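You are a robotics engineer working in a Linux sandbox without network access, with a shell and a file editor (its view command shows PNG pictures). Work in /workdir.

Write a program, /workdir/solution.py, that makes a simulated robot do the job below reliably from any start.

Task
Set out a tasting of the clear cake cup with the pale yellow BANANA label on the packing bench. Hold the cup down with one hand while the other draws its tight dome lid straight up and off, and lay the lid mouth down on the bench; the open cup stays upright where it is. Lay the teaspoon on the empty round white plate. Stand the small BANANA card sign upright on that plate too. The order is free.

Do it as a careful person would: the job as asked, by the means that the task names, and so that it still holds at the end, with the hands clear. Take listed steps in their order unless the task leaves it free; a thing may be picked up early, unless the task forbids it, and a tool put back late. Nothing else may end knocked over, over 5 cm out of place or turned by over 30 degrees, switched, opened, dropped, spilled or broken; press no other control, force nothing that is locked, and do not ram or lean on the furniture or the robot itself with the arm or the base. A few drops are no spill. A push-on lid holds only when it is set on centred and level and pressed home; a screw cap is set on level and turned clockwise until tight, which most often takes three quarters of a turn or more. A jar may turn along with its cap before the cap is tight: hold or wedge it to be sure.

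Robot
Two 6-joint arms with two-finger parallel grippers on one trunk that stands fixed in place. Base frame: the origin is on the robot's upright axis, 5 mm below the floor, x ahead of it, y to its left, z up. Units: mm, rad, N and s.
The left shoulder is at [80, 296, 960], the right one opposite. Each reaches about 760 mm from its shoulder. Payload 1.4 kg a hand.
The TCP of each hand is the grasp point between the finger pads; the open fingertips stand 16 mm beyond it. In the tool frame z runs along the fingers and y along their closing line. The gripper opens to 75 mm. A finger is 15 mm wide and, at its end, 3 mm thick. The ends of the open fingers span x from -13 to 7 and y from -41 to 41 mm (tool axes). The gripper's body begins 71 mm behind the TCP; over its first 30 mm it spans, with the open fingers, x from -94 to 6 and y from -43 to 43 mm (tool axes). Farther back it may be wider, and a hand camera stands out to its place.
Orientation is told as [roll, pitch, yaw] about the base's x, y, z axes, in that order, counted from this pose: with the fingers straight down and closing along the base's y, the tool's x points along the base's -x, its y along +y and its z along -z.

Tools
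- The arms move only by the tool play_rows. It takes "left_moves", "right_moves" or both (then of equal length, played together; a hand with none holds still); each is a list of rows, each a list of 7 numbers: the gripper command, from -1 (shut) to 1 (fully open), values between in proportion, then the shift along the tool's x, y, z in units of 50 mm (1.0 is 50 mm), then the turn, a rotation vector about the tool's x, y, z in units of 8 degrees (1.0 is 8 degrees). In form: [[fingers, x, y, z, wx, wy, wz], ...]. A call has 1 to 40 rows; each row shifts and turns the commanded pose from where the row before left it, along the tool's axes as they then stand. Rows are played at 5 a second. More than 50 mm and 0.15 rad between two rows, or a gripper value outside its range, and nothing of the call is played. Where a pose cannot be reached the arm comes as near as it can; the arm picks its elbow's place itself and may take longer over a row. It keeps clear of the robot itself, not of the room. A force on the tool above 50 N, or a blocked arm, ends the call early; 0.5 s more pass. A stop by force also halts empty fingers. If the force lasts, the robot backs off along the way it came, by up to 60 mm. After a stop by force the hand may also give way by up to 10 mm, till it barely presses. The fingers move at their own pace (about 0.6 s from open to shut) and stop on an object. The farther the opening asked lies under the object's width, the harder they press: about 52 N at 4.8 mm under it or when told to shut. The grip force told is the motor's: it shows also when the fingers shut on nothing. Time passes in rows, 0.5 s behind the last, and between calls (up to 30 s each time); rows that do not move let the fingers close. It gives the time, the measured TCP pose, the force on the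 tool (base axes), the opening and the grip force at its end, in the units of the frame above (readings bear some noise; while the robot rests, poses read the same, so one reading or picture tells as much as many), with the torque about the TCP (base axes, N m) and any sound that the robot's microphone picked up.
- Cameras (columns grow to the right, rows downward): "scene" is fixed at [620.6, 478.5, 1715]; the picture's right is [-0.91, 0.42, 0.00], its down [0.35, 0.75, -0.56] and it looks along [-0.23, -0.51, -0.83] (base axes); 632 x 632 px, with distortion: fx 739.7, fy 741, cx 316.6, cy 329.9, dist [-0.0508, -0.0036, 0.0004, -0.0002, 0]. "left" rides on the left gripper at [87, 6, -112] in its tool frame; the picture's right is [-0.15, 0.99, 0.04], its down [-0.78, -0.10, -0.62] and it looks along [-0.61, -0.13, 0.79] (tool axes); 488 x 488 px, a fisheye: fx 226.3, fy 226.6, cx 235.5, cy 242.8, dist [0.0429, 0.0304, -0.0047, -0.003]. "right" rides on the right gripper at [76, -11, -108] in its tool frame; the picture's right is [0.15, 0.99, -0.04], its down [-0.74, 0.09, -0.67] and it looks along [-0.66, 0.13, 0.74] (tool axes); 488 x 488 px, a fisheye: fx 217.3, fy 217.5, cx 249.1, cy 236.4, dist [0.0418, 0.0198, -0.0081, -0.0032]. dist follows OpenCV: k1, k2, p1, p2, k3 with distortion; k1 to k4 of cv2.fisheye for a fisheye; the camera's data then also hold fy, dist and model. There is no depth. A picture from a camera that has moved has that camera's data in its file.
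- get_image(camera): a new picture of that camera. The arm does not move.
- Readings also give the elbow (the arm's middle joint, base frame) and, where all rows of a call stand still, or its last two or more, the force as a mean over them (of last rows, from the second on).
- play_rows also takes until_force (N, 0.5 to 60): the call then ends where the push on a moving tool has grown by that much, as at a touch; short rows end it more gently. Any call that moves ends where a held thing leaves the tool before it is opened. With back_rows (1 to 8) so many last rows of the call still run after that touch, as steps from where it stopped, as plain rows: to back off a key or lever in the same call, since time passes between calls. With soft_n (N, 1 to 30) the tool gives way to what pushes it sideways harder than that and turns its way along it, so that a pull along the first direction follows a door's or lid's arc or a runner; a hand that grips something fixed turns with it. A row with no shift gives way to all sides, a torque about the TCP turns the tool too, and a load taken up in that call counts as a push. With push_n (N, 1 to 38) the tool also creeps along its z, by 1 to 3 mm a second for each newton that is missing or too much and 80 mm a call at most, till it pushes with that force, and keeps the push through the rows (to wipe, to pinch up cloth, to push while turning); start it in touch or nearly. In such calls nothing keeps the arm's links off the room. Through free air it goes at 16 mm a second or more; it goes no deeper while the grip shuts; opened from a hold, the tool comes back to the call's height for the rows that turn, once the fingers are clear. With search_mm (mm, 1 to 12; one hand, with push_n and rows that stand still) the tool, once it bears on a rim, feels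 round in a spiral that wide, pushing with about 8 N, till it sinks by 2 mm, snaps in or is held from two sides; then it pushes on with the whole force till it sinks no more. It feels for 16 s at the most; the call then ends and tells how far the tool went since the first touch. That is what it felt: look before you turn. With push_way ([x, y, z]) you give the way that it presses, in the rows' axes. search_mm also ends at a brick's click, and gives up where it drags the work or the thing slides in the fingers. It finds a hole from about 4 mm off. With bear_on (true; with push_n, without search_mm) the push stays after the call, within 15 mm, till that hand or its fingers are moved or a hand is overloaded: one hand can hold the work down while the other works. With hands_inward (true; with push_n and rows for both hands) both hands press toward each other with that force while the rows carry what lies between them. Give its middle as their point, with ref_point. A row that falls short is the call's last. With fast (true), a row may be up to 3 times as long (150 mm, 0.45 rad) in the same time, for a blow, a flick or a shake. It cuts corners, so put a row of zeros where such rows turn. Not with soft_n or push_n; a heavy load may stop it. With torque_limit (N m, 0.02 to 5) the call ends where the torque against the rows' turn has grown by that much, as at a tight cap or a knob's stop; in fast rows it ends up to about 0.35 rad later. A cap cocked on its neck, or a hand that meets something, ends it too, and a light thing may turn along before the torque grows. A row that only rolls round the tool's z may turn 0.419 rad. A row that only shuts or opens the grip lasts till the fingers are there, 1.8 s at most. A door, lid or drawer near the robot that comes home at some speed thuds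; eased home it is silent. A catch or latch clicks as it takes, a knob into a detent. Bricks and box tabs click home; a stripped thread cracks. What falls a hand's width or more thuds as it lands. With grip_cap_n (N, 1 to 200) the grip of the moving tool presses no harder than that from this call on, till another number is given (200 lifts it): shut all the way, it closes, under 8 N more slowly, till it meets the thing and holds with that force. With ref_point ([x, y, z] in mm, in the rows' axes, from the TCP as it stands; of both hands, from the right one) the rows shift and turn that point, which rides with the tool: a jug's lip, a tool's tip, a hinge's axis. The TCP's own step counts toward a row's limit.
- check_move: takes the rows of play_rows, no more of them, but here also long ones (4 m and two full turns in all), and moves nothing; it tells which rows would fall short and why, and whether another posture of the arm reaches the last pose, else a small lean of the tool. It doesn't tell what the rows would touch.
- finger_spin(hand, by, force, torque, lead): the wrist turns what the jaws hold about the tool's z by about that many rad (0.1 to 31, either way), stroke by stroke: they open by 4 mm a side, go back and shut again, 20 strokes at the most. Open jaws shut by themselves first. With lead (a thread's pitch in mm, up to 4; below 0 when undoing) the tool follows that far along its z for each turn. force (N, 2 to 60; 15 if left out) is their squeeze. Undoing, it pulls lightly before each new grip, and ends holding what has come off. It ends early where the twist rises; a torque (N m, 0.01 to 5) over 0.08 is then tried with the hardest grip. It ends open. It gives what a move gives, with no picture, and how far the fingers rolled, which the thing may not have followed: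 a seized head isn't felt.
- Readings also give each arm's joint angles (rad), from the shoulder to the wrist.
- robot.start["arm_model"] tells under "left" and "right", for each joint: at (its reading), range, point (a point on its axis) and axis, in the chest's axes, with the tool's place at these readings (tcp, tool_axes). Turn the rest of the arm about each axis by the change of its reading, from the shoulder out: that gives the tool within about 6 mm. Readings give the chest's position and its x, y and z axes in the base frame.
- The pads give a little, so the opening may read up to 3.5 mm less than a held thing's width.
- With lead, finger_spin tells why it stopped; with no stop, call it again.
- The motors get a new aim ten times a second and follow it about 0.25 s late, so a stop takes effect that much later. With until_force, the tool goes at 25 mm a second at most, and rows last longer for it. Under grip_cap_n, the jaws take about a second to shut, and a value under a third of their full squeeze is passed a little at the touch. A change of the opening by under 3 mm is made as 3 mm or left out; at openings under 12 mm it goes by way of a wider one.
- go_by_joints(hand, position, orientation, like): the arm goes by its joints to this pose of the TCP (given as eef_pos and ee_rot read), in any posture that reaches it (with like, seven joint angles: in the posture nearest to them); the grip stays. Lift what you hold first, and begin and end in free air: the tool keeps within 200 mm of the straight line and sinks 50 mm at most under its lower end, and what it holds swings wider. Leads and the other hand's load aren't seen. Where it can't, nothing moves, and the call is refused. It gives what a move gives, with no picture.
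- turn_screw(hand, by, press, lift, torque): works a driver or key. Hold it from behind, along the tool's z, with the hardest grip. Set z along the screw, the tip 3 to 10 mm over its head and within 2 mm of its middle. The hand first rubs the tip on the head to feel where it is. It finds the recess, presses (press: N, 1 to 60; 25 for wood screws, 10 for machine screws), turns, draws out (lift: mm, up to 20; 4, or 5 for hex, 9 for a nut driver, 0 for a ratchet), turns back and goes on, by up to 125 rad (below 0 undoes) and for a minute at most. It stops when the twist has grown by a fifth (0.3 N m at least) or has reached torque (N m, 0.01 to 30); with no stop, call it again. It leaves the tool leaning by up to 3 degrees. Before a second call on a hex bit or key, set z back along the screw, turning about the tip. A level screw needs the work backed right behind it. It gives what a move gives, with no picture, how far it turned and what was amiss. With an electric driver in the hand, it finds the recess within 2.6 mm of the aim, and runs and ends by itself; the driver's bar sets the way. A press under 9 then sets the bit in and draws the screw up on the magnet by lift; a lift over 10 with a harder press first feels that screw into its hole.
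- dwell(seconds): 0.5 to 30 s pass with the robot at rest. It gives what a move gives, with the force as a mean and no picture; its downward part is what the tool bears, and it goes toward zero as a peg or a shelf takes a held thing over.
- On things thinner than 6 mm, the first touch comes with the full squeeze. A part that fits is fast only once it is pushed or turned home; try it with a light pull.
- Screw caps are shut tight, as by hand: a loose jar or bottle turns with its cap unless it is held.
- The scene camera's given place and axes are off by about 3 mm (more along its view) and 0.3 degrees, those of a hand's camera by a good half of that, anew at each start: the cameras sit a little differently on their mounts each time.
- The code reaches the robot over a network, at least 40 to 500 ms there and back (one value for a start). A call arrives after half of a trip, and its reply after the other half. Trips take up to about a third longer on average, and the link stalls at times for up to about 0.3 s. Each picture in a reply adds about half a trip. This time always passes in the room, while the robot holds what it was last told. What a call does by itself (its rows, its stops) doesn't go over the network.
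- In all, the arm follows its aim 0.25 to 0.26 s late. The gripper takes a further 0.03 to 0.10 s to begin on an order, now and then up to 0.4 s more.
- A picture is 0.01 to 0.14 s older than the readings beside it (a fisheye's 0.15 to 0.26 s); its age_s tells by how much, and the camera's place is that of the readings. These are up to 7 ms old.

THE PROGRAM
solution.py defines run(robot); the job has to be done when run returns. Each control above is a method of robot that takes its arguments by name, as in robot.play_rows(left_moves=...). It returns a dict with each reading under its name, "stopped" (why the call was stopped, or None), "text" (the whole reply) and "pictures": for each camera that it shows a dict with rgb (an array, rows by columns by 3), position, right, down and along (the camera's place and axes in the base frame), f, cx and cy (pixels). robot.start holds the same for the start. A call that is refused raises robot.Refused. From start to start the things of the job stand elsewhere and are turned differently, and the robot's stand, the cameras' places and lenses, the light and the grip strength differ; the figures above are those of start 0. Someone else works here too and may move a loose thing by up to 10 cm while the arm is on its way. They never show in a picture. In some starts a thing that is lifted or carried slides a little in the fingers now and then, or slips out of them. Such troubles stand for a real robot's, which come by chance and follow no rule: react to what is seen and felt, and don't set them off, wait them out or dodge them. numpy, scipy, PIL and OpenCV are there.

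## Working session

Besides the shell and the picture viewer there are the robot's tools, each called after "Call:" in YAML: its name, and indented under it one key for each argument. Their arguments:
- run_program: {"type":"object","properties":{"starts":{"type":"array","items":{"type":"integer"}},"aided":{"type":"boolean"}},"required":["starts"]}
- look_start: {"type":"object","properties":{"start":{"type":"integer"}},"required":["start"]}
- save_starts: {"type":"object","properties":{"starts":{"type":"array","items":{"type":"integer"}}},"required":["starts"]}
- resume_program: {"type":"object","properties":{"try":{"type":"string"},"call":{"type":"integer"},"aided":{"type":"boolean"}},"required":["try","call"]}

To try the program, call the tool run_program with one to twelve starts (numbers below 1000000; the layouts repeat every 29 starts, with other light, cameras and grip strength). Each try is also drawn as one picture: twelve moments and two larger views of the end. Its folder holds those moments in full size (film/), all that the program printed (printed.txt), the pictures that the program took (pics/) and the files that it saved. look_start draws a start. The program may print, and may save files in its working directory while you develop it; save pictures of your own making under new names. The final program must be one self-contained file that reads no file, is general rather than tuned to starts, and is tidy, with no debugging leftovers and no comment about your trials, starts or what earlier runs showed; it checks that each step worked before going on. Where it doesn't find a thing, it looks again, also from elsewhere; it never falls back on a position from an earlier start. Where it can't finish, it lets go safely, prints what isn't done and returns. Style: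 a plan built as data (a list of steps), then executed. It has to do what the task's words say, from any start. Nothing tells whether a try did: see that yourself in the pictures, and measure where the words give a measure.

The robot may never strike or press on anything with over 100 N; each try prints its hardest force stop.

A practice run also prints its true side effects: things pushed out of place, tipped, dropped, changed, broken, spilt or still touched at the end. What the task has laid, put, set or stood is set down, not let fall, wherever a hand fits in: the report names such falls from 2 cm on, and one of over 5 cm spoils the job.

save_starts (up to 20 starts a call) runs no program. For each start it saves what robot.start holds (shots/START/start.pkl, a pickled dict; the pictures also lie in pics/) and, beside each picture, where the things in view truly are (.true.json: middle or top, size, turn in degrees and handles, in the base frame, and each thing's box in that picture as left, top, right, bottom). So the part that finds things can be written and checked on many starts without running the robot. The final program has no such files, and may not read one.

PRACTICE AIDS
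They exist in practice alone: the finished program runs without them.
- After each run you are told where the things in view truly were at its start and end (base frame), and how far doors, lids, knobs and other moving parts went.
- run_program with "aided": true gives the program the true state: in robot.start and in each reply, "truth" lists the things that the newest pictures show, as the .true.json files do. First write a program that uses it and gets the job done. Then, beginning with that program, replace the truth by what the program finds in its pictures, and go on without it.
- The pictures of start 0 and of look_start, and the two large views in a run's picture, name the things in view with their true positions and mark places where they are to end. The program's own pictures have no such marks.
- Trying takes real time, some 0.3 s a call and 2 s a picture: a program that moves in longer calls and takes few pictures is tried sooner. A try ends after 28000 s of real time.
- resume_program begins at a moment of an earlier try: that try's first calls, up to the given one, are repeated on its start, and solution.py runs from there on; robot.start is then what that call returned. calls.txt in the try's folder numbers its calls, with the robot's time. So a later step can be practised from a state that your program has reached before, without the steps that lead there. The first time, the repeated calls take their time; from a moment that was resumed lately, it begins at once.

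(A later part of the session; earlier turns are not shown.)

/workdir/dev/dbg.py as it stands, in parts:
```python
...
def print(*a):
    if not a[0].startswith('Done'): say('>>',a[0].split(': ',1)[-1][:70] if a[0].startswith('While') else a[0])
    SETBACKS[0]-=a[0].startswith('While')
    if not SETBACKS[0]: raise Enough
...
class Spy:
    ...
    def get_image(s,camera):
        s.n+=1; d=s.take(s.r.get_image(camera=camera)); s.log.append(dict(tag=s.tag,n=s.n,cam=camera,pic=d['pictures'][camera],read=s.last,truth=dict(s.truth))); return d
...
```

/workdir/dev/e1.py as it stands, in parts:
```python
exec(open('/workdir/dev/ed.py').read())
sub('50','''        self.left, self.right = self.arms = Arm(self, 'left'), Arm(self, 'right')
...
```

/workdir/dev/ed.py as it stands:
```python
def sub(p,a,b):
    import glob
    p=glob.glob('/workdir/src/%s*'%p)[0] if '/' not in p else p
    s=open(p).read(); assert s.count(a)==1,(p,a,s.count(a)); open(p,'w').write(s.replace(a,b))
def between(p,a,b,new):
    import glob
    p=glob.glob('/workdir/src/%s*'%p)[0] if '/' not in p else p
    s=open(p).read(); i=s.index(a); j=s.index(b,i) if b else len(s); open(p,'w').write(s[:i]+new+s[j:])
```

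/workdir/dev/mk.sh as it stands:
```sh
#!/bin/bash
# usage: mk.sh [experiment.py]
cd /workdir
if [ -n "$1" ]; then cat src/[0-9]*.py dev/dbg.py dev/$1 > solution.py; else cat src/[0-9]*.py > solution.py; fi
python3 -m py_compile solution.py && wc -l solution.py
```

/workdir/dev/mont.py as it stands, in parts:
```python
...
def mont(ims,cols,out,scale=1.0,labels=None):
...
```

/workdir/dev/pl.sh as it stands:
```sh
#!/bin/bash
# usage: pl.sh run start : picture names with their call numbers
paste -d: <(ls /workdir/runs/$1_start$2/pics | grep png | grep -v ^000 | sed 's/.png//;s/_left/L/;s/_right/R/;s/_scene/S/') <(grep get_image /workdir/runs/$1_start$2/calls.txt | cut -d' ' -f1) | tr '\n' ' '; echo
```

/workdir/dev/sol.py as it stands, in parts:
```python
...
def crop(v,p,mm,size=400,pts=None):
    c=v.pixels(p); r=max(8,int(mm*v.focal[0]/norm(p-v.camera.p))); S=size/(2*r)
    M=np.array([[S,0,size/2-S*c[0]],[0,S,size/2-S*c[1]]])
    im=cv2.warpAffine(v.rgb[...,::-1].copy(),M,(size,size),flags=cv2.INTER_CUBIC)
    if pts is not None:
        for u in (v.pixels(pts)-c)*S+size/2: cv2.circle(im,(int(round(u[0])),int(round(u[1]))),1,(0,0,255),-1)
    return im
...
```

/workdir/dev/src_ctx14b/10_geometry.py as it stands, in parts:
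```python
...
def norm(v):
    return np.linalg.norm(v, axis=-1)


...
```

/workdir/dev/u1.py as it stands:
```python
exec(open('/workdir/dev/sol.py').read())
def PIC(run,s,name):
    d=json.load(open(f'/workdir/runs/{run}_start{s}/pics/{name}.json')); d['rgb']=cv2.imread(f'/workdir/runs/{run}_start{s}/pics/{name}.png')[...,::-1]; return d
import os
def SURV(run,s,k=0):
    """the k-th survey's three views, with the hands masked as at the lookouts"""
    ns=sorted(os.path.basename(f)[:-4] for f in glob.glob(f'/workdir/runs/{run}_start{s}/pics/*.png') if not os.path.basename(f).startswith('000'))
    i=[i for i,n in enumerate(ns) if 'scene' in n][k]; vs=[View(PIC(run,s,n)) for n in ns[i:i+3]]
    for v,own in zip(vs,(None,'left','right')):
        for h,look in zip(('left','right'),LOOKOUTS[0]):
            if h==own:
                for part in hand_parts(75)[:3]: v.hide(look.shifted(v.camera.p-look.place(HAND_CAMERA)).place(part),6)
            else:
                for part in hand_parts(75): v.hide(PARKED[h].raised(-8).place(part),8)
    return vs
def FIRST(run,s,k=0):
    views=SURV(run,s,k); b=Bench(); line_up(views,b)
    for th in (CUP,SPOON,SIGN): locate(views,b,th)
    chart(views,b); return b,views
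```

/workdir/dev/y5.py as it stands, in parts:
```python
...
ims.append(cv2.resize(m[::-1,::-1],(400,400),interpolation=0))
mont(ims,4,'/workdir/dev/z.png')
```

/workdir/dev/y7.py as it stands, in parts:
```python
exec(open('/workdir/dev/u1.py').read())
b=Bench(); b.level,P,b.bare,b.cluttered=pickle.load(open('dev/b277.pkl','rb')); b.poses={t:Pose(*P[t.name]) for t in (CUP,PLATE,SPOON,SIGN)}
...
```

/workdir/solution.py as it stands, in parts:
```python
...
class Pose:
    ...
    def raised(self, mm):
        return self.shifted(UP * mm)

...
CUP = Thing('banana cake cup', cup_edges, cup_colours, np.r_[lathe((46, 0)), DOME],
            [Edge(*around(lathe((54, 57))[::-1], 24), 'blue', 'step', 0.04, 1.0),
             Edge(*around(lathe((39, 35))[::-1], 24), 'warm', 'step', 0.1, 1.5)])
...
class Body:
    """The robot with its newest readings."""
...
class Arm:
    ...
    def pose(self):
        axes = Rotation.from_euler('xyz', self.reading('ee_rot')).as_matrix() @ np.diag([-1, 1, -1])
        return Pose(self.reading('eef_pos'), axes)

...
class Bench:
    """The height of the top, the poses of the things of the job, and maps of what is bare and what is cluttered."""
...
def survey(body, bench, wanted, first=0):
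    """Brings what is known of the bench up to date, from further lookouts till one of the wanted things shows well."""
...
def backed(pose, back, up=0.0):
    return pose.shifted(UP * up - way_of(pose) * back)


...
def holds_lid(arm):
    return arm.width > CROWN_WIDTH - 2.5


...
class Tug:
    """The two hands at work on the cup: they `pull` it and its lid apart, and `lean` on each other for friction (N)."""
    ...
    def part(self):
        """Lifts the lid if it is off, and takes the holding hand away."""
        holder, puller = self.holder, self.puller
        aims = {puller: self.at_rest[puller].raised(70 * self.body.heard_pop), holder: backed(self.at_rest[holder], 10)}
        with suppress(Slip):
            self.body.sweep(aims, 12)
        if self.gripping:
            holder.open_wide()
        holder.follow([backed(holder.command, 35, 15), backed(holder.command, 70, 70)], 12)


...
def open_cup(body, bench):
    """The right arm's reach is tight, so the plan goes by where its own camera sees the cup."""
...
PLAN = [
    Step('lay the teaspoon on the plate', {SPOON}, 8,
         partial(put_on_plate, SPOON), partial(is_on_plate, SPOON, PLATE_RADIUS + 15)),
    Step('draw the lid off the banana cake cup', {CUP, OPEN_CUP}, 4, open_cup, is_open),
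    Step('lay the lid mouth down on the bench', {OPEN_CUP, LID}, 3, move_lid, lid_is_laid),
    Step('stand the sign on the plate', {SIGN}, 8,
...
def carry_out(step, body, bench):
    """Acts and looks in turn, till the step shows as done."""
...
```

Call:
run_program:
  starts: [290,291,292,293,294,295,296,297,298,299]

```text
start 290: the program ran to its end; ended at 324 s after 208 calls; force stops 0; side effects: none; picture: runs/115_start290/film.png
truly, at the start (base frame, mm): banana cake cup middle [512.0, 226.0, 933.0], turned -97.0 degrees; teaspoon middle [501.0, 105.0, 912.0], turned 168.0 degrees; side plate middle [521.0, -50.0, 915.0], turned 94.0 degrees; banana sign middle [604.0, -238.0, 929.0], turned 22.0 degrees; small banana cake middle [512.0, 226.0, 939.0], turned -69.0 degrees; banana dome lid middle [512.0, 226.0, 979.0], turned -97.0 degrees; left bench cupboard door middle [390.0, 166.0, 515.0], turned to 0.0 degrees (shut 0.0, open 108.0); right bench cupboard door middle [436.0, -398.0, 515.0], turned to 0.0 degrees (shut 0.0, open 108.0); spare silk sunflower middle [746.0, -275.0, 955.0], turned 95.0 degrees; bud pot middle [743.0, -276.0, 931.0], turned 95.0 degrees
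truly, at the end (base frame, mm): banana cake cup middle [515.0, 224.0, 933.0], turned -93.0 degrees; teaspoon middle [523.0, -16.0, 921.0], turned -167.0 degrees; side plate middle [521.0, -50.0, 915.0], turned 94.0 degrees; banana sign middle [517.0, -71.0, 935.0], turned 12.0 degrees; banana dome lid middle [504.0, -372.0, 923.0], turned 160.0 degrees; small banana cake middle [515.0, 225.0, 939.0], turned -66.0 degrees; spare silk sunflower middle [746.0, -275.0, 955.0], turned 95.0 degrees; microwave door middle [778.0, 320.0, 1046.0], turned to 0.0 degrees (shut 0.0, open 100.0); bud pot middle [743.0, -276.0, 931.0], turned 95.0 degrees
truly, parts that move: left bench cupboard door turns from 0 (shut) to 108 (open) degrees: 0 at the start, 0 to 0 on the way, 0 at the end; right bench cupboard door turns from 0 (shut) to 108 (open) degrees: 0 at the start, 0 to 0 on the way, 0 at the end; microwave door turns from 0 (shut) to 100 (open) degrees: 0 at the start, 0 to 0 on the way, 0 at the end; microwave power dial turns from 0 (shut) to 180 (open) degrees: 180 at the start, 180 to 180 on the way, 180 at the end; microwave timer dial turns from 0 (shut) to 300 (open) degrees: 0 at the start, 0 to 0 on the way, 0 at the end; microwave turntable turns from 0 (shut) to 90 (open) degrees: 0 at the start, 0 to 0 on the way, 0 at the end; stand mixer beater turns from 0 (shut) to 180 (open) degrees: 0 at the start, 0 to 0 on the way, 0 at the end; cake turntable turns from 0 (shut) to 360 (open) degrees: -0 at the start, -0 to -0 on the way, -0 at the end
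While trying to stand the sign on the plate: the fingers missed the sign.
Done: lay the teaspoon on the plate.
Done: draw the lid off the banana cake cup.
Done: lay the lid mouth down on the bench.
Done: stand the sign on the plate.

start 291: the program ran to its end; ended at 667 s after 356 calls; force stops 0; side effects: none; picture: runs/115_start291/film.png
truly, at the start (base frame, mm): banana cake cup middle [551.0, 293.0, 933.0], turned -76.0 degrees; teaspoon middle [458.0, 120.0, 912.0], turned 176.0 degrees; side plate middle [537.0, -34.0, 915.0], turned 12.0 degrees; banana sign middle [515.0, -254.0, 929.0], turned -121.0 degrees; small banana cake middle [551.0, 293.0, 939.0], turned -48.0 degrees; banana dome lid middle [551.0, 293.0, 979.0], turned -76.0 degrees; left bench cupboard door middle [419.0, 227.0, 515.0], turned to 0.0 degrees (shut 0.0, open 108.0); right bench cupboard door middle [472.0, -337.0, 515.0], turned to 0.0 degrees (shut 0.0, open 108.0); glass of glaze middle [696.0, 115.0, 947.0], turned 135.0 degrees
truly, at the end (base frame, mm): banana cake cup middle [524.0, 283.0, 933.0], turned -92.0 degrees; teaspoon middle [543.0, 0.0, 920.0], turned 177.0 degrees; side plate middle [539.0, -33.0, 915.0], turned 12.0 degrees; banana sign middle [531.0, -45.0, 935.0], turned 177.0 degrees; small banana cake middle [524.0, 283.0, 939.0], turned -51.0 degrees; banana dome lid middle [437.0, 143.0, 923.0], turned -157.0 degrees; glass of glaze middle [696.0, 115.0, 947.0], turned 135.0 degrees; microwave door middle [804.0, 386.0, 1046.0], turned to 0.0 degrees (shut 0.0, open 100.0); spare silk sunflower middle [780.0, -210.0, 955.0], turned 95.0 degrees
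truly, parts that move: left bench cupboard door turns from 0 (shut) to 108 (open) degrees: 0 at the start, 0 to 0 on the way, 0 at the end; right bench cupboard door turns from 0 (shut) to 108 (open) degrees: 0 at the start, 0 to 0 on the way, 0 at the end; microwave door turns from 0 (shut) to 100 (open) degrees: 0 at the start, 0 to 0 on the way, 0 at the end; microwave timer dial turns from 0 (shut) to 300 (open) degrees: 0 at the start, 0 to 0 on the way, 0 at the end; microwave power dial turns from 0 (shut) to 180 (open) degrees: 180 at the start, 180 to 180 on the way, 180 at the end; microwave turntable turns from 0 (shut) to 90 (open) degrees: 0 at the start, 0 to 0 on the way, 0 at the end
While trying to draw the lid off the banana cake cup: something is in the way of the right hand.
While trying to draw the lid off the banana cake cup: the banana cake cup is not where it was.
While trying to draw the lid off the banana cake cup: the banana cake cup is not where it was.
Done: lay the teaspoon on the plate.
Done: draw the lid off the banana cake cup.
Done: lay the lid mouth down on the bench.
Done: stand the sign on the plate.

start 292: the program ran to its end; ended at 280 s after 189 calls; force stops 0; side effects: none; picture: runs/115_start292/film.png
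truly, at the start (base frame, mm): banana cake cup middle [551.0, 234.0, 919.0], turned -87.0 degrees; teaspoon middle [553.0, 118.0, 898.0], turned 5.0 degrees; side plate middle [495.0, -54.0, 901.0], turned 11.0 degrees; banana sign middle [556.0, -291.0, 916.0], turned 32.0 degrees; small banana cake middle [551.0, 234.0, 925.0], turned -59.0 degrees; banana dome lid middle [551.0, 234.0, 966.0], turned -87.0 degrees; right bench cupboard door middle [405.0, -398.0, 501.0], turned to 0.0 degrees (shut 0.0, open 108.0); spare silk sunflower middle [725.0, -303.0, 942.0], turned 89.0 degrees; bud pot middle [722.0, -303.0, 917.0], turned 90.0 degrees; left bench cupboard door middle [410.0, 169.0, 501.0], turned to 0.0 degrees (shut 0.0, open 108.0); cream jug middle [683.0, -131.0, 941.0], turned 129.0 degrees; glass of glaze middle [661.0, 70.0, 934.0], turned 116.0 degrees
truly, at the end (base frame, mm): banana cake cup middle [549.0, 211.0, 919.0], turned -89.0 degrees; teaspoon middle [500.0, -19.0, 905.0], turned 1.0 degrees; side plate middle [495.0, -54.0, 901.0], turned 11.0 degrees; banana sign middle [501.0, -74.0, 922.0], turned 10.0 degrees; banana dome lid middle [480.0, -418.0, 910.0], turned -154.0 degrees; small banana cake middle [549.0, 212.0, 925.0], turned -61.0 degrees; spare silk sunflower middle [725.0, -303.0, 942.0], turned 89.0 degrees; carrot dome lid middle [721.0, -478.0, 966.0], turned -66.0 degrees; bud pot middle [722.0, -303.0, 917.0], turned 90.0 degrees; cream jug middle [683.0, -131.0, 941.0], turned 129.0 degrees; small carrot cake middle [721.0, -478.0, 925.0], turned -139.0 degrees; carrot cake cup middle [721.0, -478.0, 919.0], turned -66.0 degrees; glass of glaze middle [661.0, 70.0, 934.0], turned 116.0 degrees; microwave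 door middle [810.0, 287.0, 1032.0], turned to 0.0 degrees (shut 0.0, open 100.0)
truly, parts that move: right bench cupboard door turns from 0 (shut) to 108 (open) degrees: 0 at the start, 0 to 0 on the way, 0 at the end; left bench cupboard door turns from 0 (shut) to 108 (open) degrees: 0 at the start, 0 to 0 on the way, 0 at the end; microwave door turns from 0 (shut) to 100 (open) degrees: 0 at the start, 0 to 0 on the way, 0 at the end; microwave power dial turns from 0 (shut) to 180 (open) degrees: 180 at the start, 180 to 180 on the way, 180 at the end; microwave timer dial turns from 0 (shut) to 300 (open) degrees: 0 at the start, 0 to 0 on the way, 0 at the end; microwave turntable turns from 0 (shut) to 90 (open) degrees: 0 at the start, 0 to 0 on the way, 0 at the end; stand mixer head turns from 0 (shut) to 50 (open) degrees: -0 at the start, -0 to -0 on the way, -0 at the end; stand mixer beater turns from 0 (shut) to 180 (open) degrees: 0 at the start, 0 to 0 on the way, 0 at the end
Done: lay the teaspoon on the plate.
Done: draw the lid off the banana cake cup.
Done: lay the lid mouth down on the bench.
Done: stand the sign on the plate.

start 293: the program ran to its end; ended at 263 s after 188 calls; force stops 0; side effects: none; picture: runs/115_start293/film.png
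truly, at the start (base frame, mm): banana cake cup middle [537.0, 323.0, 937.0], turned -76.0 degrees; teaspoon middle [521.0, 182.0, 916.0], turned -145.0 degrees; side plate middle [511.0, -54.0, 919.0], turned 92.0 degrees; banana sign middle [503.0, -332.0, 933.0], turned 92.0 degrees; small banana cake middle [537.0, 323.0, 943.0], turned -48.0 degrees; banana dome lid middle [537.0, 323.0, 983.0], turned -76.0 degrees; left bench cupboard door middle [414.0, 216.0, 519.0], turned to 0.0 degrees (shut 0.0, open 108.0); right bench cupboard door middle [455.0, -349.0, 519.0], turned to 0.0 degrees (shut 0.0, open 108.0); glass of glaze middle [670.0, 105.0, 951.0], turned 122.0 degrees
truly, at the end (base frame, mm): banana cake cup middle [556.0, 320.0, 937.0], turned -83.0 degrees; teaspoon middle [517.0, -21.0, 923.0], turned 174.0 degrees; side plate middle [512.0, -53.0, 919.0], turned 92.0 degrees; banana sign middle [506.0, -69.0, 939.0], turned -180.0 degrees; small banana cake middle [555.0, 319.0, 943.0], turned -57.0 degrees; banana dome lid middle [549.0, 171.0, 927.0], turned -24.0 degrees; glass of glaze middle [670.0, 105.0, 951.0], turned 122.0 degrees; spare silk sunflower middle [766.0, -229.0, 960.0], turned 94.0 degrees; microwave door middle [804.0, 366.0, 1050.0], turned to 0.0 degrees (shut 0.0, open 100.0); carrot dome lid middle [789.0, -415.0, 983.0], turned -35.0 degrees; bud pot middle [763.0, -229.0, 935.0], turned 94.0 degrees
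truly, parts that move: left bench cupboard door turns from 0 (shut) to 108 (open) degrees: 0 at the start, 0 to 0 on the way, 0 at the end; right bench cupboard door turns from 0 (shut) to 108 (open) degrees: 0 at the start, 0 to 0 on the way, 0 at the end; microwave door turns from 0 (shut) to 100 (open) degrees: 0 at the start, 0 to 0 on the way, 0 at the end; microwave power dial turns from 0 (shut) to 180 (open) degrees: 180 at the start, 180 to 180 on the way, 180 at the end; microwave timer dial turns from 0 (shut) to 300 (open) degrees: 0 at the start, 0 to 0 on the way, 0 at the end; microwave turntable turns from 0 (shut) to 90 (open) degrees: 0 at the start, 0 to 0 on the way, 0 at the end
Done: lay the teaspoon on the plate.
Done: draw the lid off the banana cake cup.
Done: lay the lid mouth down on the bench.
Done: stand the sign on the plate.

start 294: the program ran to its end; ended at 271 s after 180 calls; force stops 0; side effects: none; picture: runs/115_start294/film.png
truly, at the start (base frame, mm): banana cake cup middle [518.0, 263.0, 938.0], turned -79.0 degrees; teaspoon middle [569.0, 113.0, 917.0], turned -56.0 degrees; side plate middle [543.0, -49.0, 920.0], turned 102.0 degrees; banana sign middle [584.0, -225.0, 934.0], turned 15.0 degrees; small banana cake middle [518.0, 263.0, 944.0], turned -51.0 degrees; banana dome lid middle [518.0, 263.0, 985.0], turned -79.0 degrees; right bench cupboard door middle [431.0, -387.0, 520.0], turned to 0.0 degrees (shut 0.0, open 108.0); left bench cupboard door middle [407.0, 179.0, 520.0], turned to 0.0 degrees (shut 0.0, open 108.0); bud pot middle [743.0, -277.0, 936.0], turned 92.0 degrees; spare silk sunflower middle [745.0, -276.0, 961.0], turned 92.0 degrees
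truly, at the end (base frame, mm): banana cake cup middle [518.0, 266.0, 938.0], turned -78.0 degrees; teaspoon middle [549.0, -19.0, 924.0], turned -13.0 degrees; side plate middle [543.0, -49.0, 920.0], turned 102.0 degrees; banana sign middle [528.0, -66.0, 940.0], turned -9.0 degrees; small banana cake middle [518.0, 265.0, 944.0], turned -50.0 degrees; banana dome lid middle [444.0, 119.0, 928.0], turned -114.0 degrees; spare silk sunflower middle [745.0, -276.0, 961.0], turned 92.0 degrees; bud pot middle [743.0, -277.0, 936.0], turned 92.0 degrees; carrot dome lid middle [738.0, -486.0, 985.0], turned -34.0 degrees; small carrot cake middle [738.0, -486.0, 944.0], turned -107.0 degrees; microwave door middle [801.0, 317.0, 1051.0], turned to 0.0 degrees (shut 0.0, open 100.0); carrot cake cup middle [738.0, -486.0, 938.0], turned -34.0 degrees
truly, parts that move: right bench cupboard door turns from 0 (shut) to 108 (open) degrees: 0 at the start, 0 to 0 on the way, 0 at the end; left bench cupboard door turns from 0 (shut) to 108 (open) degrees: 0 at the start, 0 to 0 on the way, 0 at the end; microwave door turns from 0 (shut) to 100 (open) degrees: 0 at the start, 0 to 0 on the way, 0 at the end; microwave power dial turns from 0 (shut) to 180 (open) degrees: 180 at the start, 180 to 180 on the way, 180 at the end; microwave timer dial turns from 0 (shut) to 300 (open) degrees: 0 at the start, 0 to 0 on the way, 0 at the end; microwave turntable turns from 0 (shut) to 90 (open) degrees: 0 at the start, 0 to 0 on the way, 0 at the end
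Done: lay the teaspoon on the plate.
Done: draw the lid off the banana cake cup.
Done: lay the lid mouth down on the bench.
Done: stand the sign on the plate.

start 295: the program ran to its end; ended at 255 s after 172 calls; force stops 0; side effects: none; picture: runs/115_start295/film.png
truly, at the start (base frame, mm): banana cake cup middle [563.0, 204.0, 929.0], turned -98.0 degrees; teaspoon middle [539.0, 33.0, 908.0], turned -4.0 degrees; side plate middle [484.0, -140.0, 911.0], turned 91.0 degrees; banana sign middle [544.0, -360.0, 926.0], turned -40.0 degrees; small banana cake middle [563.0, 204.0, 935.0], turned -70.0 degrees; banana dome lid middle [563.0, 204.0, 976.0], turned -98.0 degrees; cream jug middle [687.0, -193.0, 951.0], turned 134.0 degrees; right bench cupboard door middle [415.0, -450.0, 511.0], turned to 0.0 degrees (shut 0.0, open 108.0); bud pot middle [732.0, -357.0, 927.0], turned 89.0 degrees; left bench cupboard door middle [423.0, 117.0, 511.0], turned to 0.0 degrees (shut 0.0, open 108.0); spare silk sunflower middle [735.0, -357.0, 952.0], turned 89.0 degrees; carrot cake cup middle [688.0, -532.0, 929.0], turned -41.0 degrees; small carrot cake middle [688.0, -532.0, 935.0], turned -114.0 degrees
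truly, at the end (base frame, mm): banana cake cup middle [571.0, 203.0, 929.0], turned -101.0 degrees; teaspoon middle [490.0, -109.0, 915.0], turned -1.0 degrees; side plate middle [484.0, -140.0, 911.0], turned 91.0 degrees; banana sign middle [489.0, -159.0, 932.0], turned -1.0 degrees; small banana cake middle [571.0, 203.0, 935.0], turned -70.0 degrees; spare silk sunflower middle [735.0, -357.0, 952.0], turned 89.0 degrees; cream jug middle [687.0, -193.0, 951.0], turned 134.0 degrees; carrot dome lid middle [688.0, -532.0, 976.0], turned -41.0 degrees; bud pot middle [732.0, -357.0, 927.0], turned 89.0 degrees; small carrot cake middle [688.0, -532.0, 935.0], turned -114.0 degrees; carrot cake cup middle [688.0, -532.0, 929.0], turned -41.0 degrees; banana dome lid middle [600.0, 25.0, 919.0], turned -147.0 degrees
truly, parts that move: right bench cupboard door turns from 0 (shut) to 108 (open) degrees: 0 at the start, 0 to 0 on the way, 0 at the end; left bench cupboard door turns from 0 (shut) to 108 (open) degrees: 0 at the start, 0 to 0 on the way, 0 at the end; microwave door turns from 0 (shut) to 100 (open) degrees: 0 at the start, 0 to 0 on the way, 0 at the end; microwave power dial turns from 0 (shut) to 180 (open) degrees: 180 at the start, 180 to 180 on the way, 180 at the end; microwave timer dial turns from 0 (shut) to 300 (open) degrees: 0 at the start, 0 to 0 on the way, 0 at the end; microwave turntable turns from 0 (shut) to 90 (open) degrees: 0 at the start, 0 to 0 on the way, 0 at the end; stand mixer beater turns from 0 (shut) to 180 (open) degrees: 0 at the start, 0 to 0 on the way, 0 at the end
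Done: lay the teaspoon on the plate.
Done: draw the lid off the banana cake cup.
Done: lay the lid mouth down on the bench.
Done: stand the sign on the plate.

start 296: the program ran to its end; ended at 292 s after 205 calls; force stops 0; side effects: none; picture: runs/115_start296/film.png
truly, at the start (base frame, mm): banana cake cup middle [592.0, 240.0, 934.0], turned -69.0 degrees; teaspoon middle [525.0, 67.0, 913.0], turned -30.0 degrees; side plate middle [549.0, -160.0, 916.0], turned 89.0 degrees; banana sign middle [641.0, -328.0, 931.0], turned 128.0 degrees; small banana cake middle [592.0, 240.0, 940.0], turned -41.0 degrees; banana dome lid middle [592.0, 240.0, 981.0], turned -69.0 degrees; cream jug middle [747.0, -124.0, 956.0], turned 164.0 degrees; right bench cupboard door middle [529.0, -414.0, 516.0], turned to 0.0 degrees (shut 0.0, open 108.0); carrot cake cup middle [785.0, -490.0, 934.0], turned -132.0 degrees; bud pot middle [831.0, -279.0, 932.0], turned 97.0 degrees; left bench cupboard door middle [461.0, 148.0, 516.0], turned to 0.0 degrees (shut 0.0, open 108.0); spare silk sunflower middle [834.0, -278.0, 957.0], turned 97.0 degrees; small carrot cake middle [785.0, -490.0, 940.0], turned 155.0 degrees; carrot dome lid middle [785.0, -490.0, 981.0], turned -132.0 degrees
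truly, at the end (base frame, mm): banana cake cup middle [597.0, 236.0, 934.0], turned -74.0 degrees; teaspoon middle [557.0, -137.0, 920.0], turned 3.0 degrees; side plate middle [557.0, -156.0, 916.0], turned 89.0 degrees; banana sign middle [549.0, -175.0, 937.0], turned 178.0 degrees; small banana cake middle [597.0, 236.0, 940.0], turned -47.0 degrees; banana dome lid middle [533.0, 77.0, 925.0], turned -58.0 degrees
truly, parts that move: right bench cupboard door turns from 0 (shut) to 108 (open) degrees: 0 at the start, 0 to 0 on the way, 0 at the end; left bench cupboard door turns from 0 (shut) to 108 (open) degrees: 0 at the start, 0 to 0 on the way, 0 at the end; microwave timer dial turns from 0 (shut) to 300 (open) degrees: 0 at the start, 0 to 0 on the way, 0 at the end; microwave door turns from 0 (shut) to 100 (open) degrees: 0 at the start, 0 to 0 on the way, 0 at the end; microwave power dial turns from 0 (shut) to 180 (open) degrees: 180 at the start, 180 to 180 on the way, 180 at the end; microwave turntable turns from 0 (shut) to 90 (open) degrees: 0 at the start, 0 to 0 on the way, 0 at the end
Done: lay the teaspoon on the plate.
Done: draw the lid off the banana cake cup.
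Done: lay the lid mouth down on the bench.
Done: stand the sign on the plate.

start 297: the program ran to its end; ended at 280 s after 173 calls; force stops 0; side effects: none; picture: runs/115_start297/film.png
truly, at the start (base frame, mm): banana cake cup middle [511.0, 146.0, 938.0], turned -79.0 degrees; teaspoon middle [409.0, 35.0, 917.0], turned 135.0 degrees; side plate middle [460.0, -155.0, 920.0], turned 89.0 degrees; banana sign middle [514.0, -306.0, 935.0], turned -132.0 degrees; banana dome lid middle [511.0, 146.0, 984.0], turned -79.0 degrees; small banana cake middle [511.0, 146.0, 944.0], turned -51.0 degrees; carrot dome lid middle [595.0, -594.0, 984.0], turned -57.0 degrees; small carrot cake middle [595.0, -594.0, 944.0], turned -130.0 degrees; carrot cake cup middle [595.0, -594.0, 938.0], turned -57.0 degrees
truly, at the end (base frame, mm): banana cake cup middle [512.0, 140.0, 938.0], turned -81.0 degrees; teaspoon middle [465.0, -190.0, 925.0], turned -178.0 degrees; side plate middle [460.0, -155.0, 920.0], turned 90.0 degrees; banana sign middle [464.0, -137.0, 941.0], turned -178.0 degrees; small banana cake middle [512.0, 141.0, 944.0], turned -52.0 degrees; spare silk sunflower middle [682.0, -376.0, 960.0], turned 89.0 degrees; cream jug middle [648.0, -198.0, 960.0], turned -138.0 degrees; bud pot middle [679.0, -376.0, 936.0], turned 89.0 degrees; carrot dome lid middle [595.0, -594.0, 984.0], turned -57.0 degrees; small carrot cake middle [595.0, -594.0, 944.0], turned -130.0 degrees; carrot cake cup middle [595.0, -594.0, 938.0], turned -57.0 degrees; microwave door middle [768.0, 214.0, 1051.0], turned to 0.0 degrees (shut 0.0, open 100.0); glass of glaze middle [668.0, -82.0, 952.0], turned 67.0 degrees; banana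 dome lid middle [618.0, 35.0, 928.0], turned -91.0 degrees
truly, parts that move: microwave door turns from 0 (shut) to 100 (open) degrees: 0 at the start, 0 to 0 on the way, 0 at the end; microwave power dial turns from 0 (shut) to 180 (open) degrees: 180 at the start, 180 to 180 on the way, 180 at the end; microwave timer dial turns from 0 (shut) to 300 (open) degrees: 0 at the start, 0 to 0 on the way, 0 at the end; left bench cupboard door turns from 0 (shut) to 108 (open) degrees: 0 at the start, 0 to 0 on the way, 0 at the end; microwave turntable turns from 0 (shut) to 90 (open) degrees: 0 at the start, 0 to 0 on the way, 0 at the end; stand mixer beater turns from 0 (shut) to 180 (open) degrees: 0 at the start, 0 to 0 on the way, 0 at the end
Done: lay the teaspoon on the plate.
Done: draw the lid off the banana cake cup.
Done: lay the lid mouth down on the bench.
Done: stand the sign on the plate.

start 298: the program ran to its end; ended at 247 s after 165 calls; force stops 0; side effects: none; picture: runs/115_start298/film.png
truly, at the start (base frame, mm): banana cake cup middle [532.0, 207.0, 936.0], turned -109.0 degrees; teaspoon middle [402.0, 137.0, 915.0], turned 81.0 degrees; side plate middle [433.0, -55.0, 918.0], turned 9.0 degrees; banana sign middle [465.0, -252.0, 933.0], turned 133.0 degrees; small banana cake middle [532.0, 207.0, 942.0], turned -81.0 degrees; banana dome lid middle [532.0, 207.0, 982.0], turned -109.0 degrees; right bench cupboard door middle [390.0, -414.0, 518.0], turned to 0.0 degrees (shut 0.0, open 108.0); bud pot middle [706.0, -319.0, 934.0], turned 90.0 degrees; spare silk sunflower middle [709.0, -318.0, 958.0], turned 90.0 degrees; left bench cupboard door middle [393.0, 152.0, 518.0], turned to 0.0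 degrees (shut 0.0, open 108.0); cream jug middle [678.0, -148.0, 958.0], turned 145.0 degrees; carrot cake cup middle [671.0, -523.0, 936.0], turned -39.0 degrees; small carrot cake middle [671.0, -523.0, 942.0], turned -112.0 degrees; carrot dome lid middle [671.0, -523.0, 982.0], turned -39.0 degrees
truly, at the end (base frame, mm): banana cake cup middle [536.0, 195.0, 936.0], turned -103.0 degrees; teaspoon middle [444.0, -25.0, 922.0], turned 164.0 degrees; side plate middle [433.0, -55.0, 918.0], turned 9.0 degrees; banana sign middle [428.0, -66.0, 939.0], turned 179.0 degrees; banana dome lid middle [537.0, -385.0, 926.0], turned -171.0 degrees; small banana cake middle [536.0, 195.0, 942.0], turned -74.0 degrees; spare silk sunflower middle [709.0, -318.0, 958.0], turned 90.0 degrees; carrot dome lid middle [671.0, -523.0, 982.0], turned -39.0 degrees; bud pot middle [706.0, -319.0, 934.0], turned 90.0 degrees; cream jug middle [678.0, -148.0, 958.0], turned 145.0 degrees; small carrot cake middle [671.0, -523.0, 942.0], turned -112.0 degrees; carrot cake cup middle [671.0, -523.0, 936.0], turned -39.0 degrees; microwave door middle [792.0, 272.0, 1049.0], turned to 0.0 degrees (shut 0.0, open 100.0)
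truly, parts that move: right bench cupboard door turns from 0 (shut) to 108 (open) degrees: 0 at the start, 0 to 0 on the way, 0 at the end; left bench cupboard door turns from 0 (shut) to 108 (open) degrees: 0 at the start, 0 to 0 on the way, 0 at the end; microwave door turns from 0 (shut) to 100 (open) degrees: 0 at the start, 0 to 0 on the way, 0 at the end; microwave power dial turns from 0 (shut) to 180 (open) degrees: 180 at the start, 180 to 180 on the way, 180 at the end; microwave timer dial turns from 0 (shut) to 300 (open) degrees: 0 at the start, 0 to 0 on the way, 0 at the end; microwave turntable turns from 0 (shut) to 90 (open) degrees: 0 at the start, 0 to 0 on the way, 0 at the end; stand mixer head turns from 0 (shut) to 50 (open) degrees: -0 at the start, -0 to -0 on the way, -0 at the end; stand mixer beater turns from 0 (shut) to 180 (open) degrees: 0 at the start, 0 to 0 on the way, 0 at the end
Done: lay the teaspoon on the plate.
Done: draw the lid off the banana cake cup.
Done: lay the lid mouth down on the bench.
Done: stand the sign on the plate.

start 299: the program ran to its end; ended at 360 s after 267 calls; force stops 0; side effects: cup banana was pushed out of place; cup banana was moved or tipped; picture: runs/115_start299/film.png
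truly, at the start (base frame, mm): banana cake cup middle [628.0, 318.0, 927.0], turned -91.0 degrees; teaspoon middle [597.0, 178.0, 906.0], turned 19.0 degrees; side plate middle [547.0, -65.0, 909.0], turned 74.0 degrees; banana sign middle [514.0, -249.0, 924.0], turned -85.0 degrees; small banana cake middle [628.0, 318.0, 933.0], turned -63.0 degrees; banana dome lid middle [628.0, 318.0, 974.0], turned -91.0 degrees; right bench cupboard door middle [502.0, -308.0, 509.0], turned to 0.0 degrees (shut 0.0, open 108.0); left bench cupboard door middle [503.0, 259.0, 509.0], turned to 0.0 degrees (shut 0.0, open 108.0); carrot cake cup middle [772.0, -457.0, 927.0], turned -33.0 degrees; small carrot cake middle [772.0, -457.0, 933.0], turned -106.0 degrees; glass of glaze middle [773.0, 142.0, 942.0], turned 88.0 degrees; carrot dome lid middle [772.0, -457.0, 974.0], turned -33.0 degrees; spare silk sunflower middle [821.0, -211.0, 950.0], turned 90.0 degrees; bud pot middle [818.0, -211.0, 925.0], turned 90.0 degrees
truly, at the end (base frame, mm): banana cake cup middle [740.0, 312.0, 927.0], turned 164.0 degrees; teaspoon middle [553.0, -26.0, 915.0], turned -17.0 degrees; side plate middle [547.0, -65.0, 909.0], turned 74.0 degrees; banana sign middle [551.0, -76.0, 930.0], turned 160.0 degrees; banana dome lid middle [740.0, 312.0, 974.0], turned 164.0 degrees; small banana cake middle [740.0, 312.0, 933.0], turned -168.0 degrees; carrot dome lid middle [772.0, -457.0, 974.0], turned -33.0 degrees
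truly, parts that move: right bench cupboard door turns from 0 (shut) to 108 (open) degrees: 0 at the start, 0 to 0 on the way, 0 at the end; left bench cupboard door turns from 0 (shut) to 108 (open) degrees: 0 at the start, 0 to 0 on the way, 0 at the end; microwave power dial turns from 0 (shut) to 180 (open) degrees: 180 at the start, 180 to 180 on the way, 180 at the end; microwave timer dial turns from 0 (shut) to 300 (open) degrees: 0 at the start, 0 to 0 on the way, 0 at the end; microwave door turns from 0 (shut) to 100 (open) degrees: 0 at the start, 0 to 0 on the way, 0 at the end; microwave turntable turns from 0 (shut) to 90 (open) degrees: 0 at the start, 0 to 0 on the way, 0 at the end
While trying to draw the lid off the banana cake cup: the lid did not come off.
While trying to draw the lid off the banana cake cup: the two hands cannot both reach the cup.
While trying to draw the lid off the banana cake cup: the two hands cannot both reach the cup.
While trying to draw the lid off the banana cake cup: the two hands cannot both reach the cup.
Cannot lay the lid mouth down on the bench: it is not to be seen from any lookout.
Done: lay the teaspoon on the plate.
NOT done: draw the lid off the banana cake cup.
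NOT done: lay the lid mouth down on the bench.
Done: stand the sign on the plate.
```

```bash
cd /workdir && cat > /tmp/e.py <<'EOF'
exec(open('/workdir/dev/u1.py').read())
D={290:((521,-50,920),(504,-372,923)),291:((539,-33,920),(437,143,923)),292:((495,-54,905),(480,-418,910)),293:((512,-53,923),(549,171,927)),294:((543,-49,925),(444,119,928)),295:((484,-140,915),(600,25,919)),296:((557,-156,920),(533,77,925)),297:((460,-155,925),(618,35,928)),298:((433,-55,922),(537,-385,926))}
a,b=[],[]
for s,(p,l) in D.items():
    vs=SURV('115',s,-1)
    im=crop(vs[0],np.array(p,float),120,180); cv2.putText(im,str(s),(4,16),0,.55,(0,0,255),1); a.append(im)
    v=min(vs[1:],key=lambda v:norm(v.camera.p-l)); b.append(np.ascontiguousarray(crop(v,np.array(l,float),75,180)[::-1,::-1]))
mont(a+b,9,'/workdir/dev/z.png')
EOF
python3 /tmp/e.py; bash dev/pl.sh 115 299 | head -c 330
```

```text
006S:5 008L:7 012R:10 025L:21 030L:26 052L:44 056L:47 078S:66 080L:68 083R:71 090R:76 095L:80 098L:83 124R:105 128L:109 132L:113 149R:128 153R:132 199S:173 201L:175 204R:178 209S:182 211L:184 214R:187 218S:191 220L:193 223R:196 227S:200 229L:202 232R:205 236S:209 238L:211 241R:214 245S:218 247L:220 250R:223 254S:227 256L:229 259
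```

View /workdir/dev/z.png

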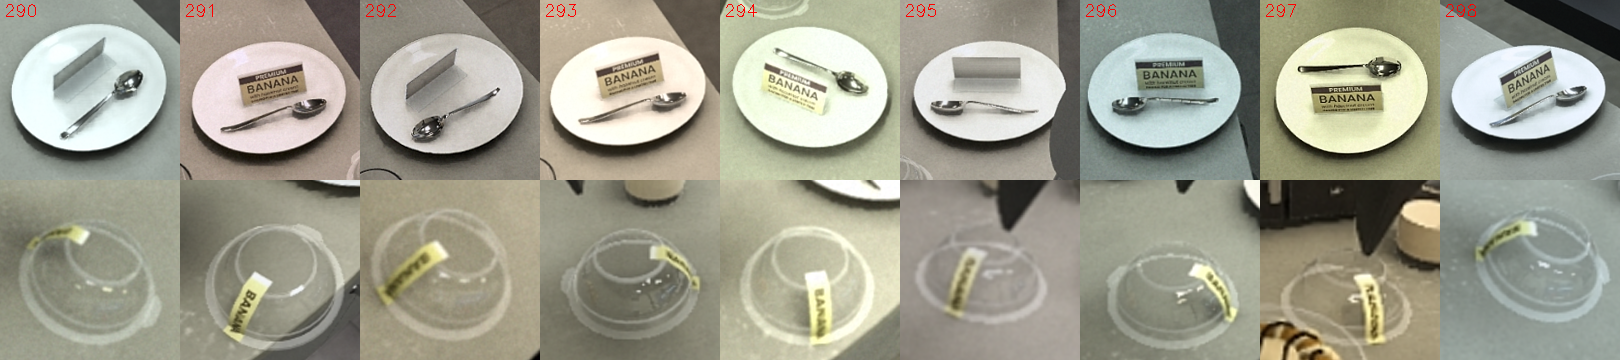

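View /workdir/runs/115_start299/film.png

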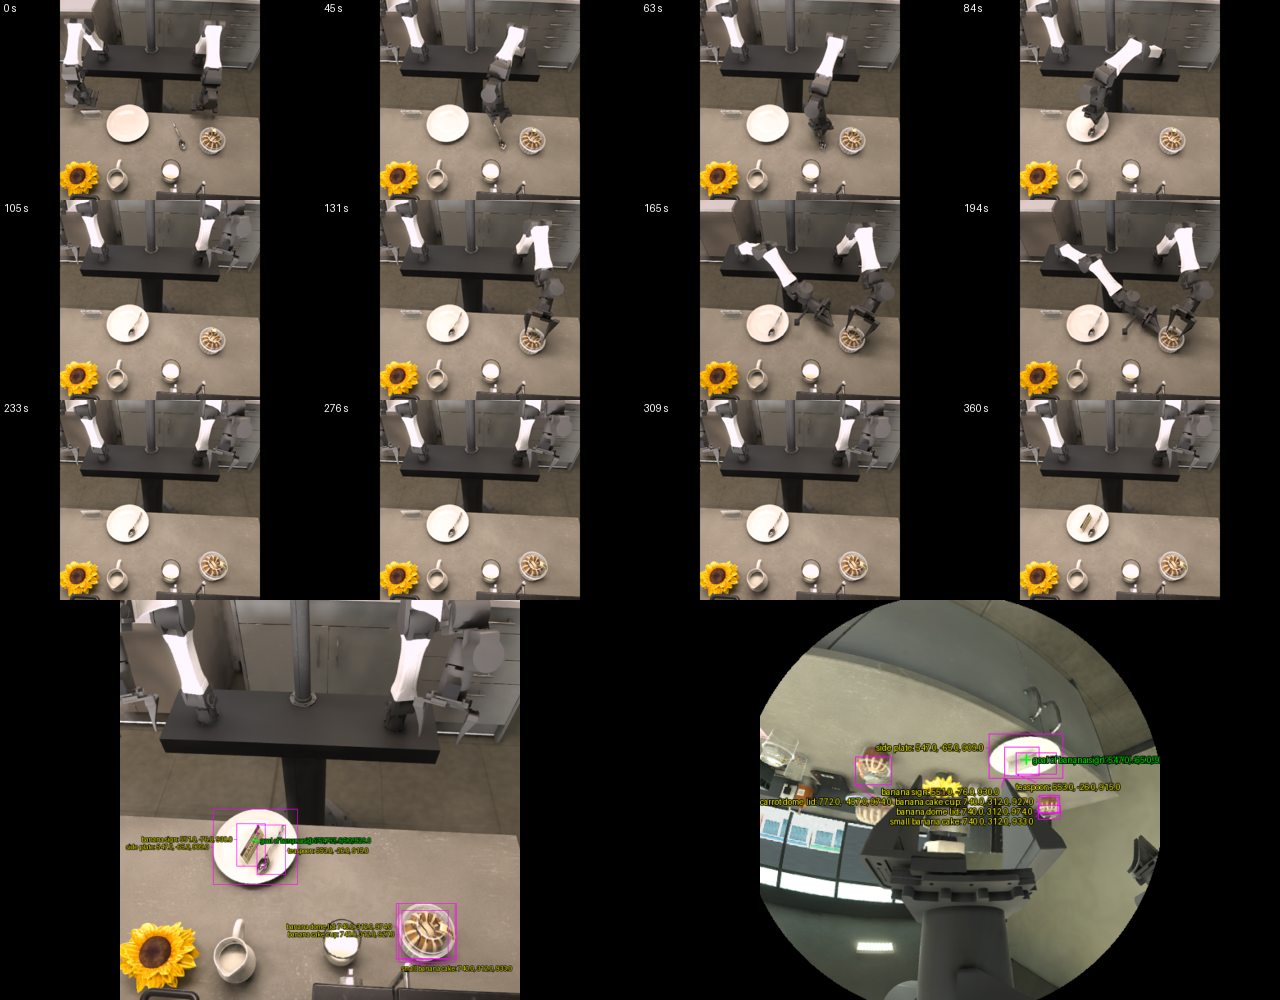

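```bash
cd /workdir && cat > dev/t19.py <<'EOF'
_ex=Tug.exert
LOG=[]
def exert(self,rows):
    r=_ex(self,rows)
    LOG.append(f'{self.pull:.1f} {self.lean:.1f} s{self.slips} w{self.puller.width:.1f} P{self.puller.pose.p.round().astype(int)} H{self.holder.pose.p.round().astype(int)} {"" if r else "short"}')
    return r
Tug.exert=exert
def run(robot):
    body,bench=Body(robot),Bench(); survey(body,bench,{CUP})
    try: open_cup(body,bench)
    except Setback as e: print(e)
    print('\n'.join(LOG[:-5:3]+LOG[-5:]))
EOF
cat src/[0-9]*.py dev/t19.py > solution.py; sed -n 130,170p runs/115_start299/calls.txt | cut -c1-150 | awk '{printf "%s:%s ",$1,$2; if (NF>4) print $0}'
```

```text
130:180.6 131:181.3 132:181.4 133:182.7 134:183.6 135:184.3 136:185.1 137:185.9 138:187.7 139:188.6 140:189.6 141:190.6 142:191.5 143:192.5 144:193.5 145:194.4 146:195.4 147:196.4 148:197.4 149:198.3 150:199.3 151:200.3 152:201.3 153:202.2 154:203.2 155:204.2 156:205.2 157:206.1 158:207.1 159:208.1 160:209.0 161:210.0 162:211.0 163:211.9 164:214.1 165:217.1 166:219.4 167:220.6 168:222.8 169:223.9 170:226.1 
```

Call:
resume_program:
  try: "115_start299"
  call: 65

```text
start 299: the program ran to its end; ended at 247 s after 107 calls; force stops 0; side effects: cup banana was pushed out of place; the hand isn't clear of cup banana/cap; cup banana was moved or tipped; picture: runs/116_start299/film.png
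truly, at the start (base frame, mm): banana cake cup middle [628.0, 318.0, 927.0], turned -91.0 degrees; teaspoon middle [597.0, 178.0, 906.0], turned 19.0 degrees; side plate middle [547.0, -65.0, 909.0], turned 74.0 degrees; banana sign middle [514.0, -249.0, 924.0], turned -85.0 degrees; small banana cake middle [628.0, 318.0, 933.0], turned -63.0 degrees; banana dome lid middle [628.0, 318.0, 974.0], turned -91.0 degrees; right bench cupboard door middle [502.0, -308.0, 509.0], turned to 0.0 degrees (shut 0.0, open 108.0); left bench cupboard door middle [503.0, 259.0, 509.0], turned to 0.0 degrees (shut 0.0, open 108.0); carrot cake cup middle [772.0, -457.0, 927.0], turned -33.0 degrees; small carrot cake middle [772.0, -457.0, 933.0], turned -106.0 degrees; glass of glaze middle [773.0, 142.0, 942.0], turned 88.0 degrees; carrot dome lid middle [772.0, -457.0, 974.0], turned -33.0 degrees; spare silk sunflower middle [821.0, -211.0, 950.0], turned 90.0 degrees; bud pot middle [818.0, -211.0, 925.0], turned 90.0 degrees
truly, at the end (base frame, mm): banana cake cup middle [690.0, 310.0, 927.0], turned -170.0 degrees; teaspoon middle [553.0, -26.0, 915.0], turned -17.0 degrees; side plate middle [547.0, -65.0, 909.0], turned 74.0 degrees; banana sign middle [514.0, -249.0, 924.0], turned -85.0 degrees; banana dome lid middle [690.0, 310.0, 974.0], turned -170.0 degrees; small banana cake middle [691.0, 309.0, 933.0], turned -147.0 degrees; glass of glaze middle [773.0, 142.0, 942.0], turned 88.0 degrees; microwave door middle [902.0, 380.0, 1040.0], turned to 0.0 degrees (shut 0.0, open 100.0); microwave timer dial middle [874.0, 150.0, 996.0], turned to 0.0 degrees (shut 0.0, open 300.0); microwave power dial middle [874.0, 150.0, 1094.0], turned to 180.0 degrees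 (shut 0.0, open 180.0); cream jug middle [800.0, -60.0, 949.0], turned 179.0 degrees
truly, parts that move: right bench cupboard door turns from 0 (shut) to 108 (open) degrees: 0 at the start, 0 to 0 on the way, 0 at the end; left bench cupboard door turns from 0 (shut) to 108 (open) degrees: 0 at the start, 0 to 0 on the way, 0 at the end; microwave power dial turns from 0 (shut) to 180 (open) degrees: 180 at the start, 180 to 180 on the way, 180 at the end; microwave timer dial turns from 0 (shut) to 300 (open) degrees: 0 at the start, 0 to 0 on the way, 0 at the end; microwave door turns from 0 (shut) to 100 (open) degrees: 0 at the start, 0 to 0 on the way, 0 at the end
the lid did not come off
0.0 3.0 s0 w54.0 P[628 315 992] H[594 263 944] 
1.0 4.0 s0 w54.0 P[628 314 992] H[594 263 943] 
2.5 5.5 s0 w54.0 P[629 314 992] H[594 263 943] 
4.0 7.0 s0 w54.0 P[628 313 993] H[593 264 943] 
5.5 8.5 s0 w54.0 P[628 313 993] H[593 264 942] 
7.0 10.0 s0 w54.0 P[628 312 993] H[593 264 942] 
8.5 11.5 s0 w54.0 P[628 311 994] H[593 264 942] 
10.0 13.0 s0 w54.0 P[628 311 994] H[593 265 941] 
10.5 13.5 s0 w54.0 P[628 310 995] H[593 265 941] 
11.0 14.0 s0 w54.0 P[629 310 995] H[593 265 941] 
11.5 14.5 s0 w53.6 P[628 309 996] H[593 265 940] 
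12.0 15.0 s0 w47.2 P[ 598  227 1027] H[593 266 945]
```

```bash
cd /workdir && python3 - <<'EOF'
exec(open('/workdir/dev/ed.py').read())
sub('85','''        """Lifts the lid if it is off, and takes the holding hand away."""
        holder, puller = self.holder, self.puller
        aims = {puller: self.at_rest[puller].raised(70 * self.body.heard_pop), holder: backed(self.at_rest[holder], 10)}
''','''        """Lifts the pulling hand unless it would take the cup along, and takes the holding hand away."""
        holder, puller = self.holder, self.puller
        free = self.body.heard_pop or not holds_lid(puller)
        aims = {puller: self.at_rest[puller].raised(70 * free), holder: backed(self.at_rest[holder], 10)}
''')
EOF
cat > dev/t19.py <<'EOF'
def cupat(body):
    t=body.robot.get_image(camera='scene').get('truth') or []
    return [np.r_[x['centre'],x['yaw'],x['tilt']].round().astype(int).tolist() for x in t if x['name'] in ('banana cake cup',)]
_pa=Tug.part
def part(self):
    print(f'{self.gripping} {self.pull:.1f} {self.lean:.1f} s{self.slips} w{self.puller.width:.1f}',self.body.heard_pop,cupat(self.body)); _pa(self); print(cupat(self.body))
Tug.part=part
def run(robot):
    body,bench=Body(robot),Bench(); carry_out(PLAN[1]._replace(attempts=2),body,bench)
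EOF
cat src/[0-9]*.py dev/t19.py > solution.py
```

```text
(no output)
```

Call:
resume_program:
  try: "115_start299"
  call: 65
  aided: true

```text
start 299: the program ran to its end; ended at 396 s after 230 calls; force stops 0; side effects: cup banana was pushed out of place; cup banana was moved or tipped; picture: runs/117_start299/film.png
truly, at the start (base frame, mm): banana cake cup middle [628.0, 318.0, 927.0], turned -91.0 degrees; teaspoon middle [597.0, 178.0, 906.0], turned 19.0 degrees; side plate middle [547.0, -65.0, 909.0], turned 74.0 degrees; banana sign middle [514.0, -249.0, 924.0], turned -85.0 degrees; small banana cake middle [628.0, 318.0, 933.0], turned -63.0 degrees; banana dome lid middle [628.0, 318.0, 974.0], turned -91.0 degrees; right bench cupboard door middle [502.0, -308.0, 509.0], turned to 0.0 degrees (shut 0.0, open 108.0); left bench cupboard door middle [503.0, 259.0, 509.0], turned to 0.0 degrees (shut 0.0, open 108.0); carrot cake cup middle [772.0, -457.0, 927.0], turned -33.0 degrees; small carrot cake middle [772.0, -457.0, 933.0], turned -106.0 degrees; glass of glaze middle [773.0, 142.0, 942.0], turned 88.0 degrees; carrot dome lid middle [772.0, -457.0, 974.0], turned -33.0 degrees; spare silk sunflower middle [821.0, -211.0, 950.0], turned 90.0 degrees; bud pot middle [818.0, -211.0, 925.0], turned 90.0 degrees
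truly, at the end (base frame, mm): banana cake cup middle [704.0, 302.0, 927.0], turned -166.0 degrees; teaspoon middle [553.0, -26.0, 915.0], turned -17.0 degrees; side plate middle [547.0, -65.0, 909.0], turned 74.0 degrees; banana sign middle [514.0, -249.0, 924.0], turned -85.0 degrees; banana dome lid middle [704.0, 302.0, 974.0], turned -167.0 degrees; small banana cake middle [705.0, 301.0, 933.0], turned -149.0 degrees; carrot dome lid middle [772.0, -457.0, 974.0], turned -33.0 degrees
truly, parts that move: right bench cupboard door turns from 0 (shut) to 108 (open) degrees: 0 at the start, 0 to 0 on the way, 0 at the end; left bench cupboard door turns from 0 (shut) to 108 (open) degrees: 0 at the start, 0 to 0 on the way, 0 at the end; microwave power dial turns from 0 (shut) to 180 (open) degrees: 180 at the start, 180 to 180 on the way, 180 at the end; microwave timer dial turns from 0 (shut) to 300 (open) degrees: 0 at the start, 0 to 0 on the way, 0 at the end; microwave door turns from 0 (shut) to 100 (open) degrees: 0 at the start, 0 to 0 on the way, 0 at the end; microwave turntable turns from 0 (shut) to 90 (open) degrees: 0 at the start, 0 to 0 on the way, 0 at the end
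False 13.0 17.5 s1 w44.6 False [[660, 321, 927, -95, 0]]
[[660, 321, 927, -95, 0]]
While trying to draw the lid off the banana cake cup: the lid did not come off.
False 11.5 16.0 s1 w45.4 False [[640, 310, 944, -110, 25]]
[[704, 302, 927, -166, 0]]
While trying to draw the lid off the banana cake cup: the lid did not come off.
```

```bash
cd /workdir && bash dev/mk.sh; bash dev/pl.sh 115 291 | head -c 520
```

```text
1712 solution.py
006S:5 008L:7 012R:10 017L:14 020L:17 034L:28 039L:32 056S:45 058L:47 062R:50 067R:54 072L:58 076L:61 104L:85 107R:88 118R:98 129S:107 131L:109 134R:112 139R:116 142L:119 145R:121 148R:124 169R:143 186R:159 192S:164 194L:166 197R:169 203R:174 207L:178 210L:181 235L:204 239R:207 247R:215 255S:222 257L:224 260R:227 264R:231 269L:235 272L:238 292L:257 295R:260 299R:264 309L:273 312L:276 349S:311 351L:313 354R:316 358R:320 371R:332 375R:336 389S:350 391L:352 394R:355 
```

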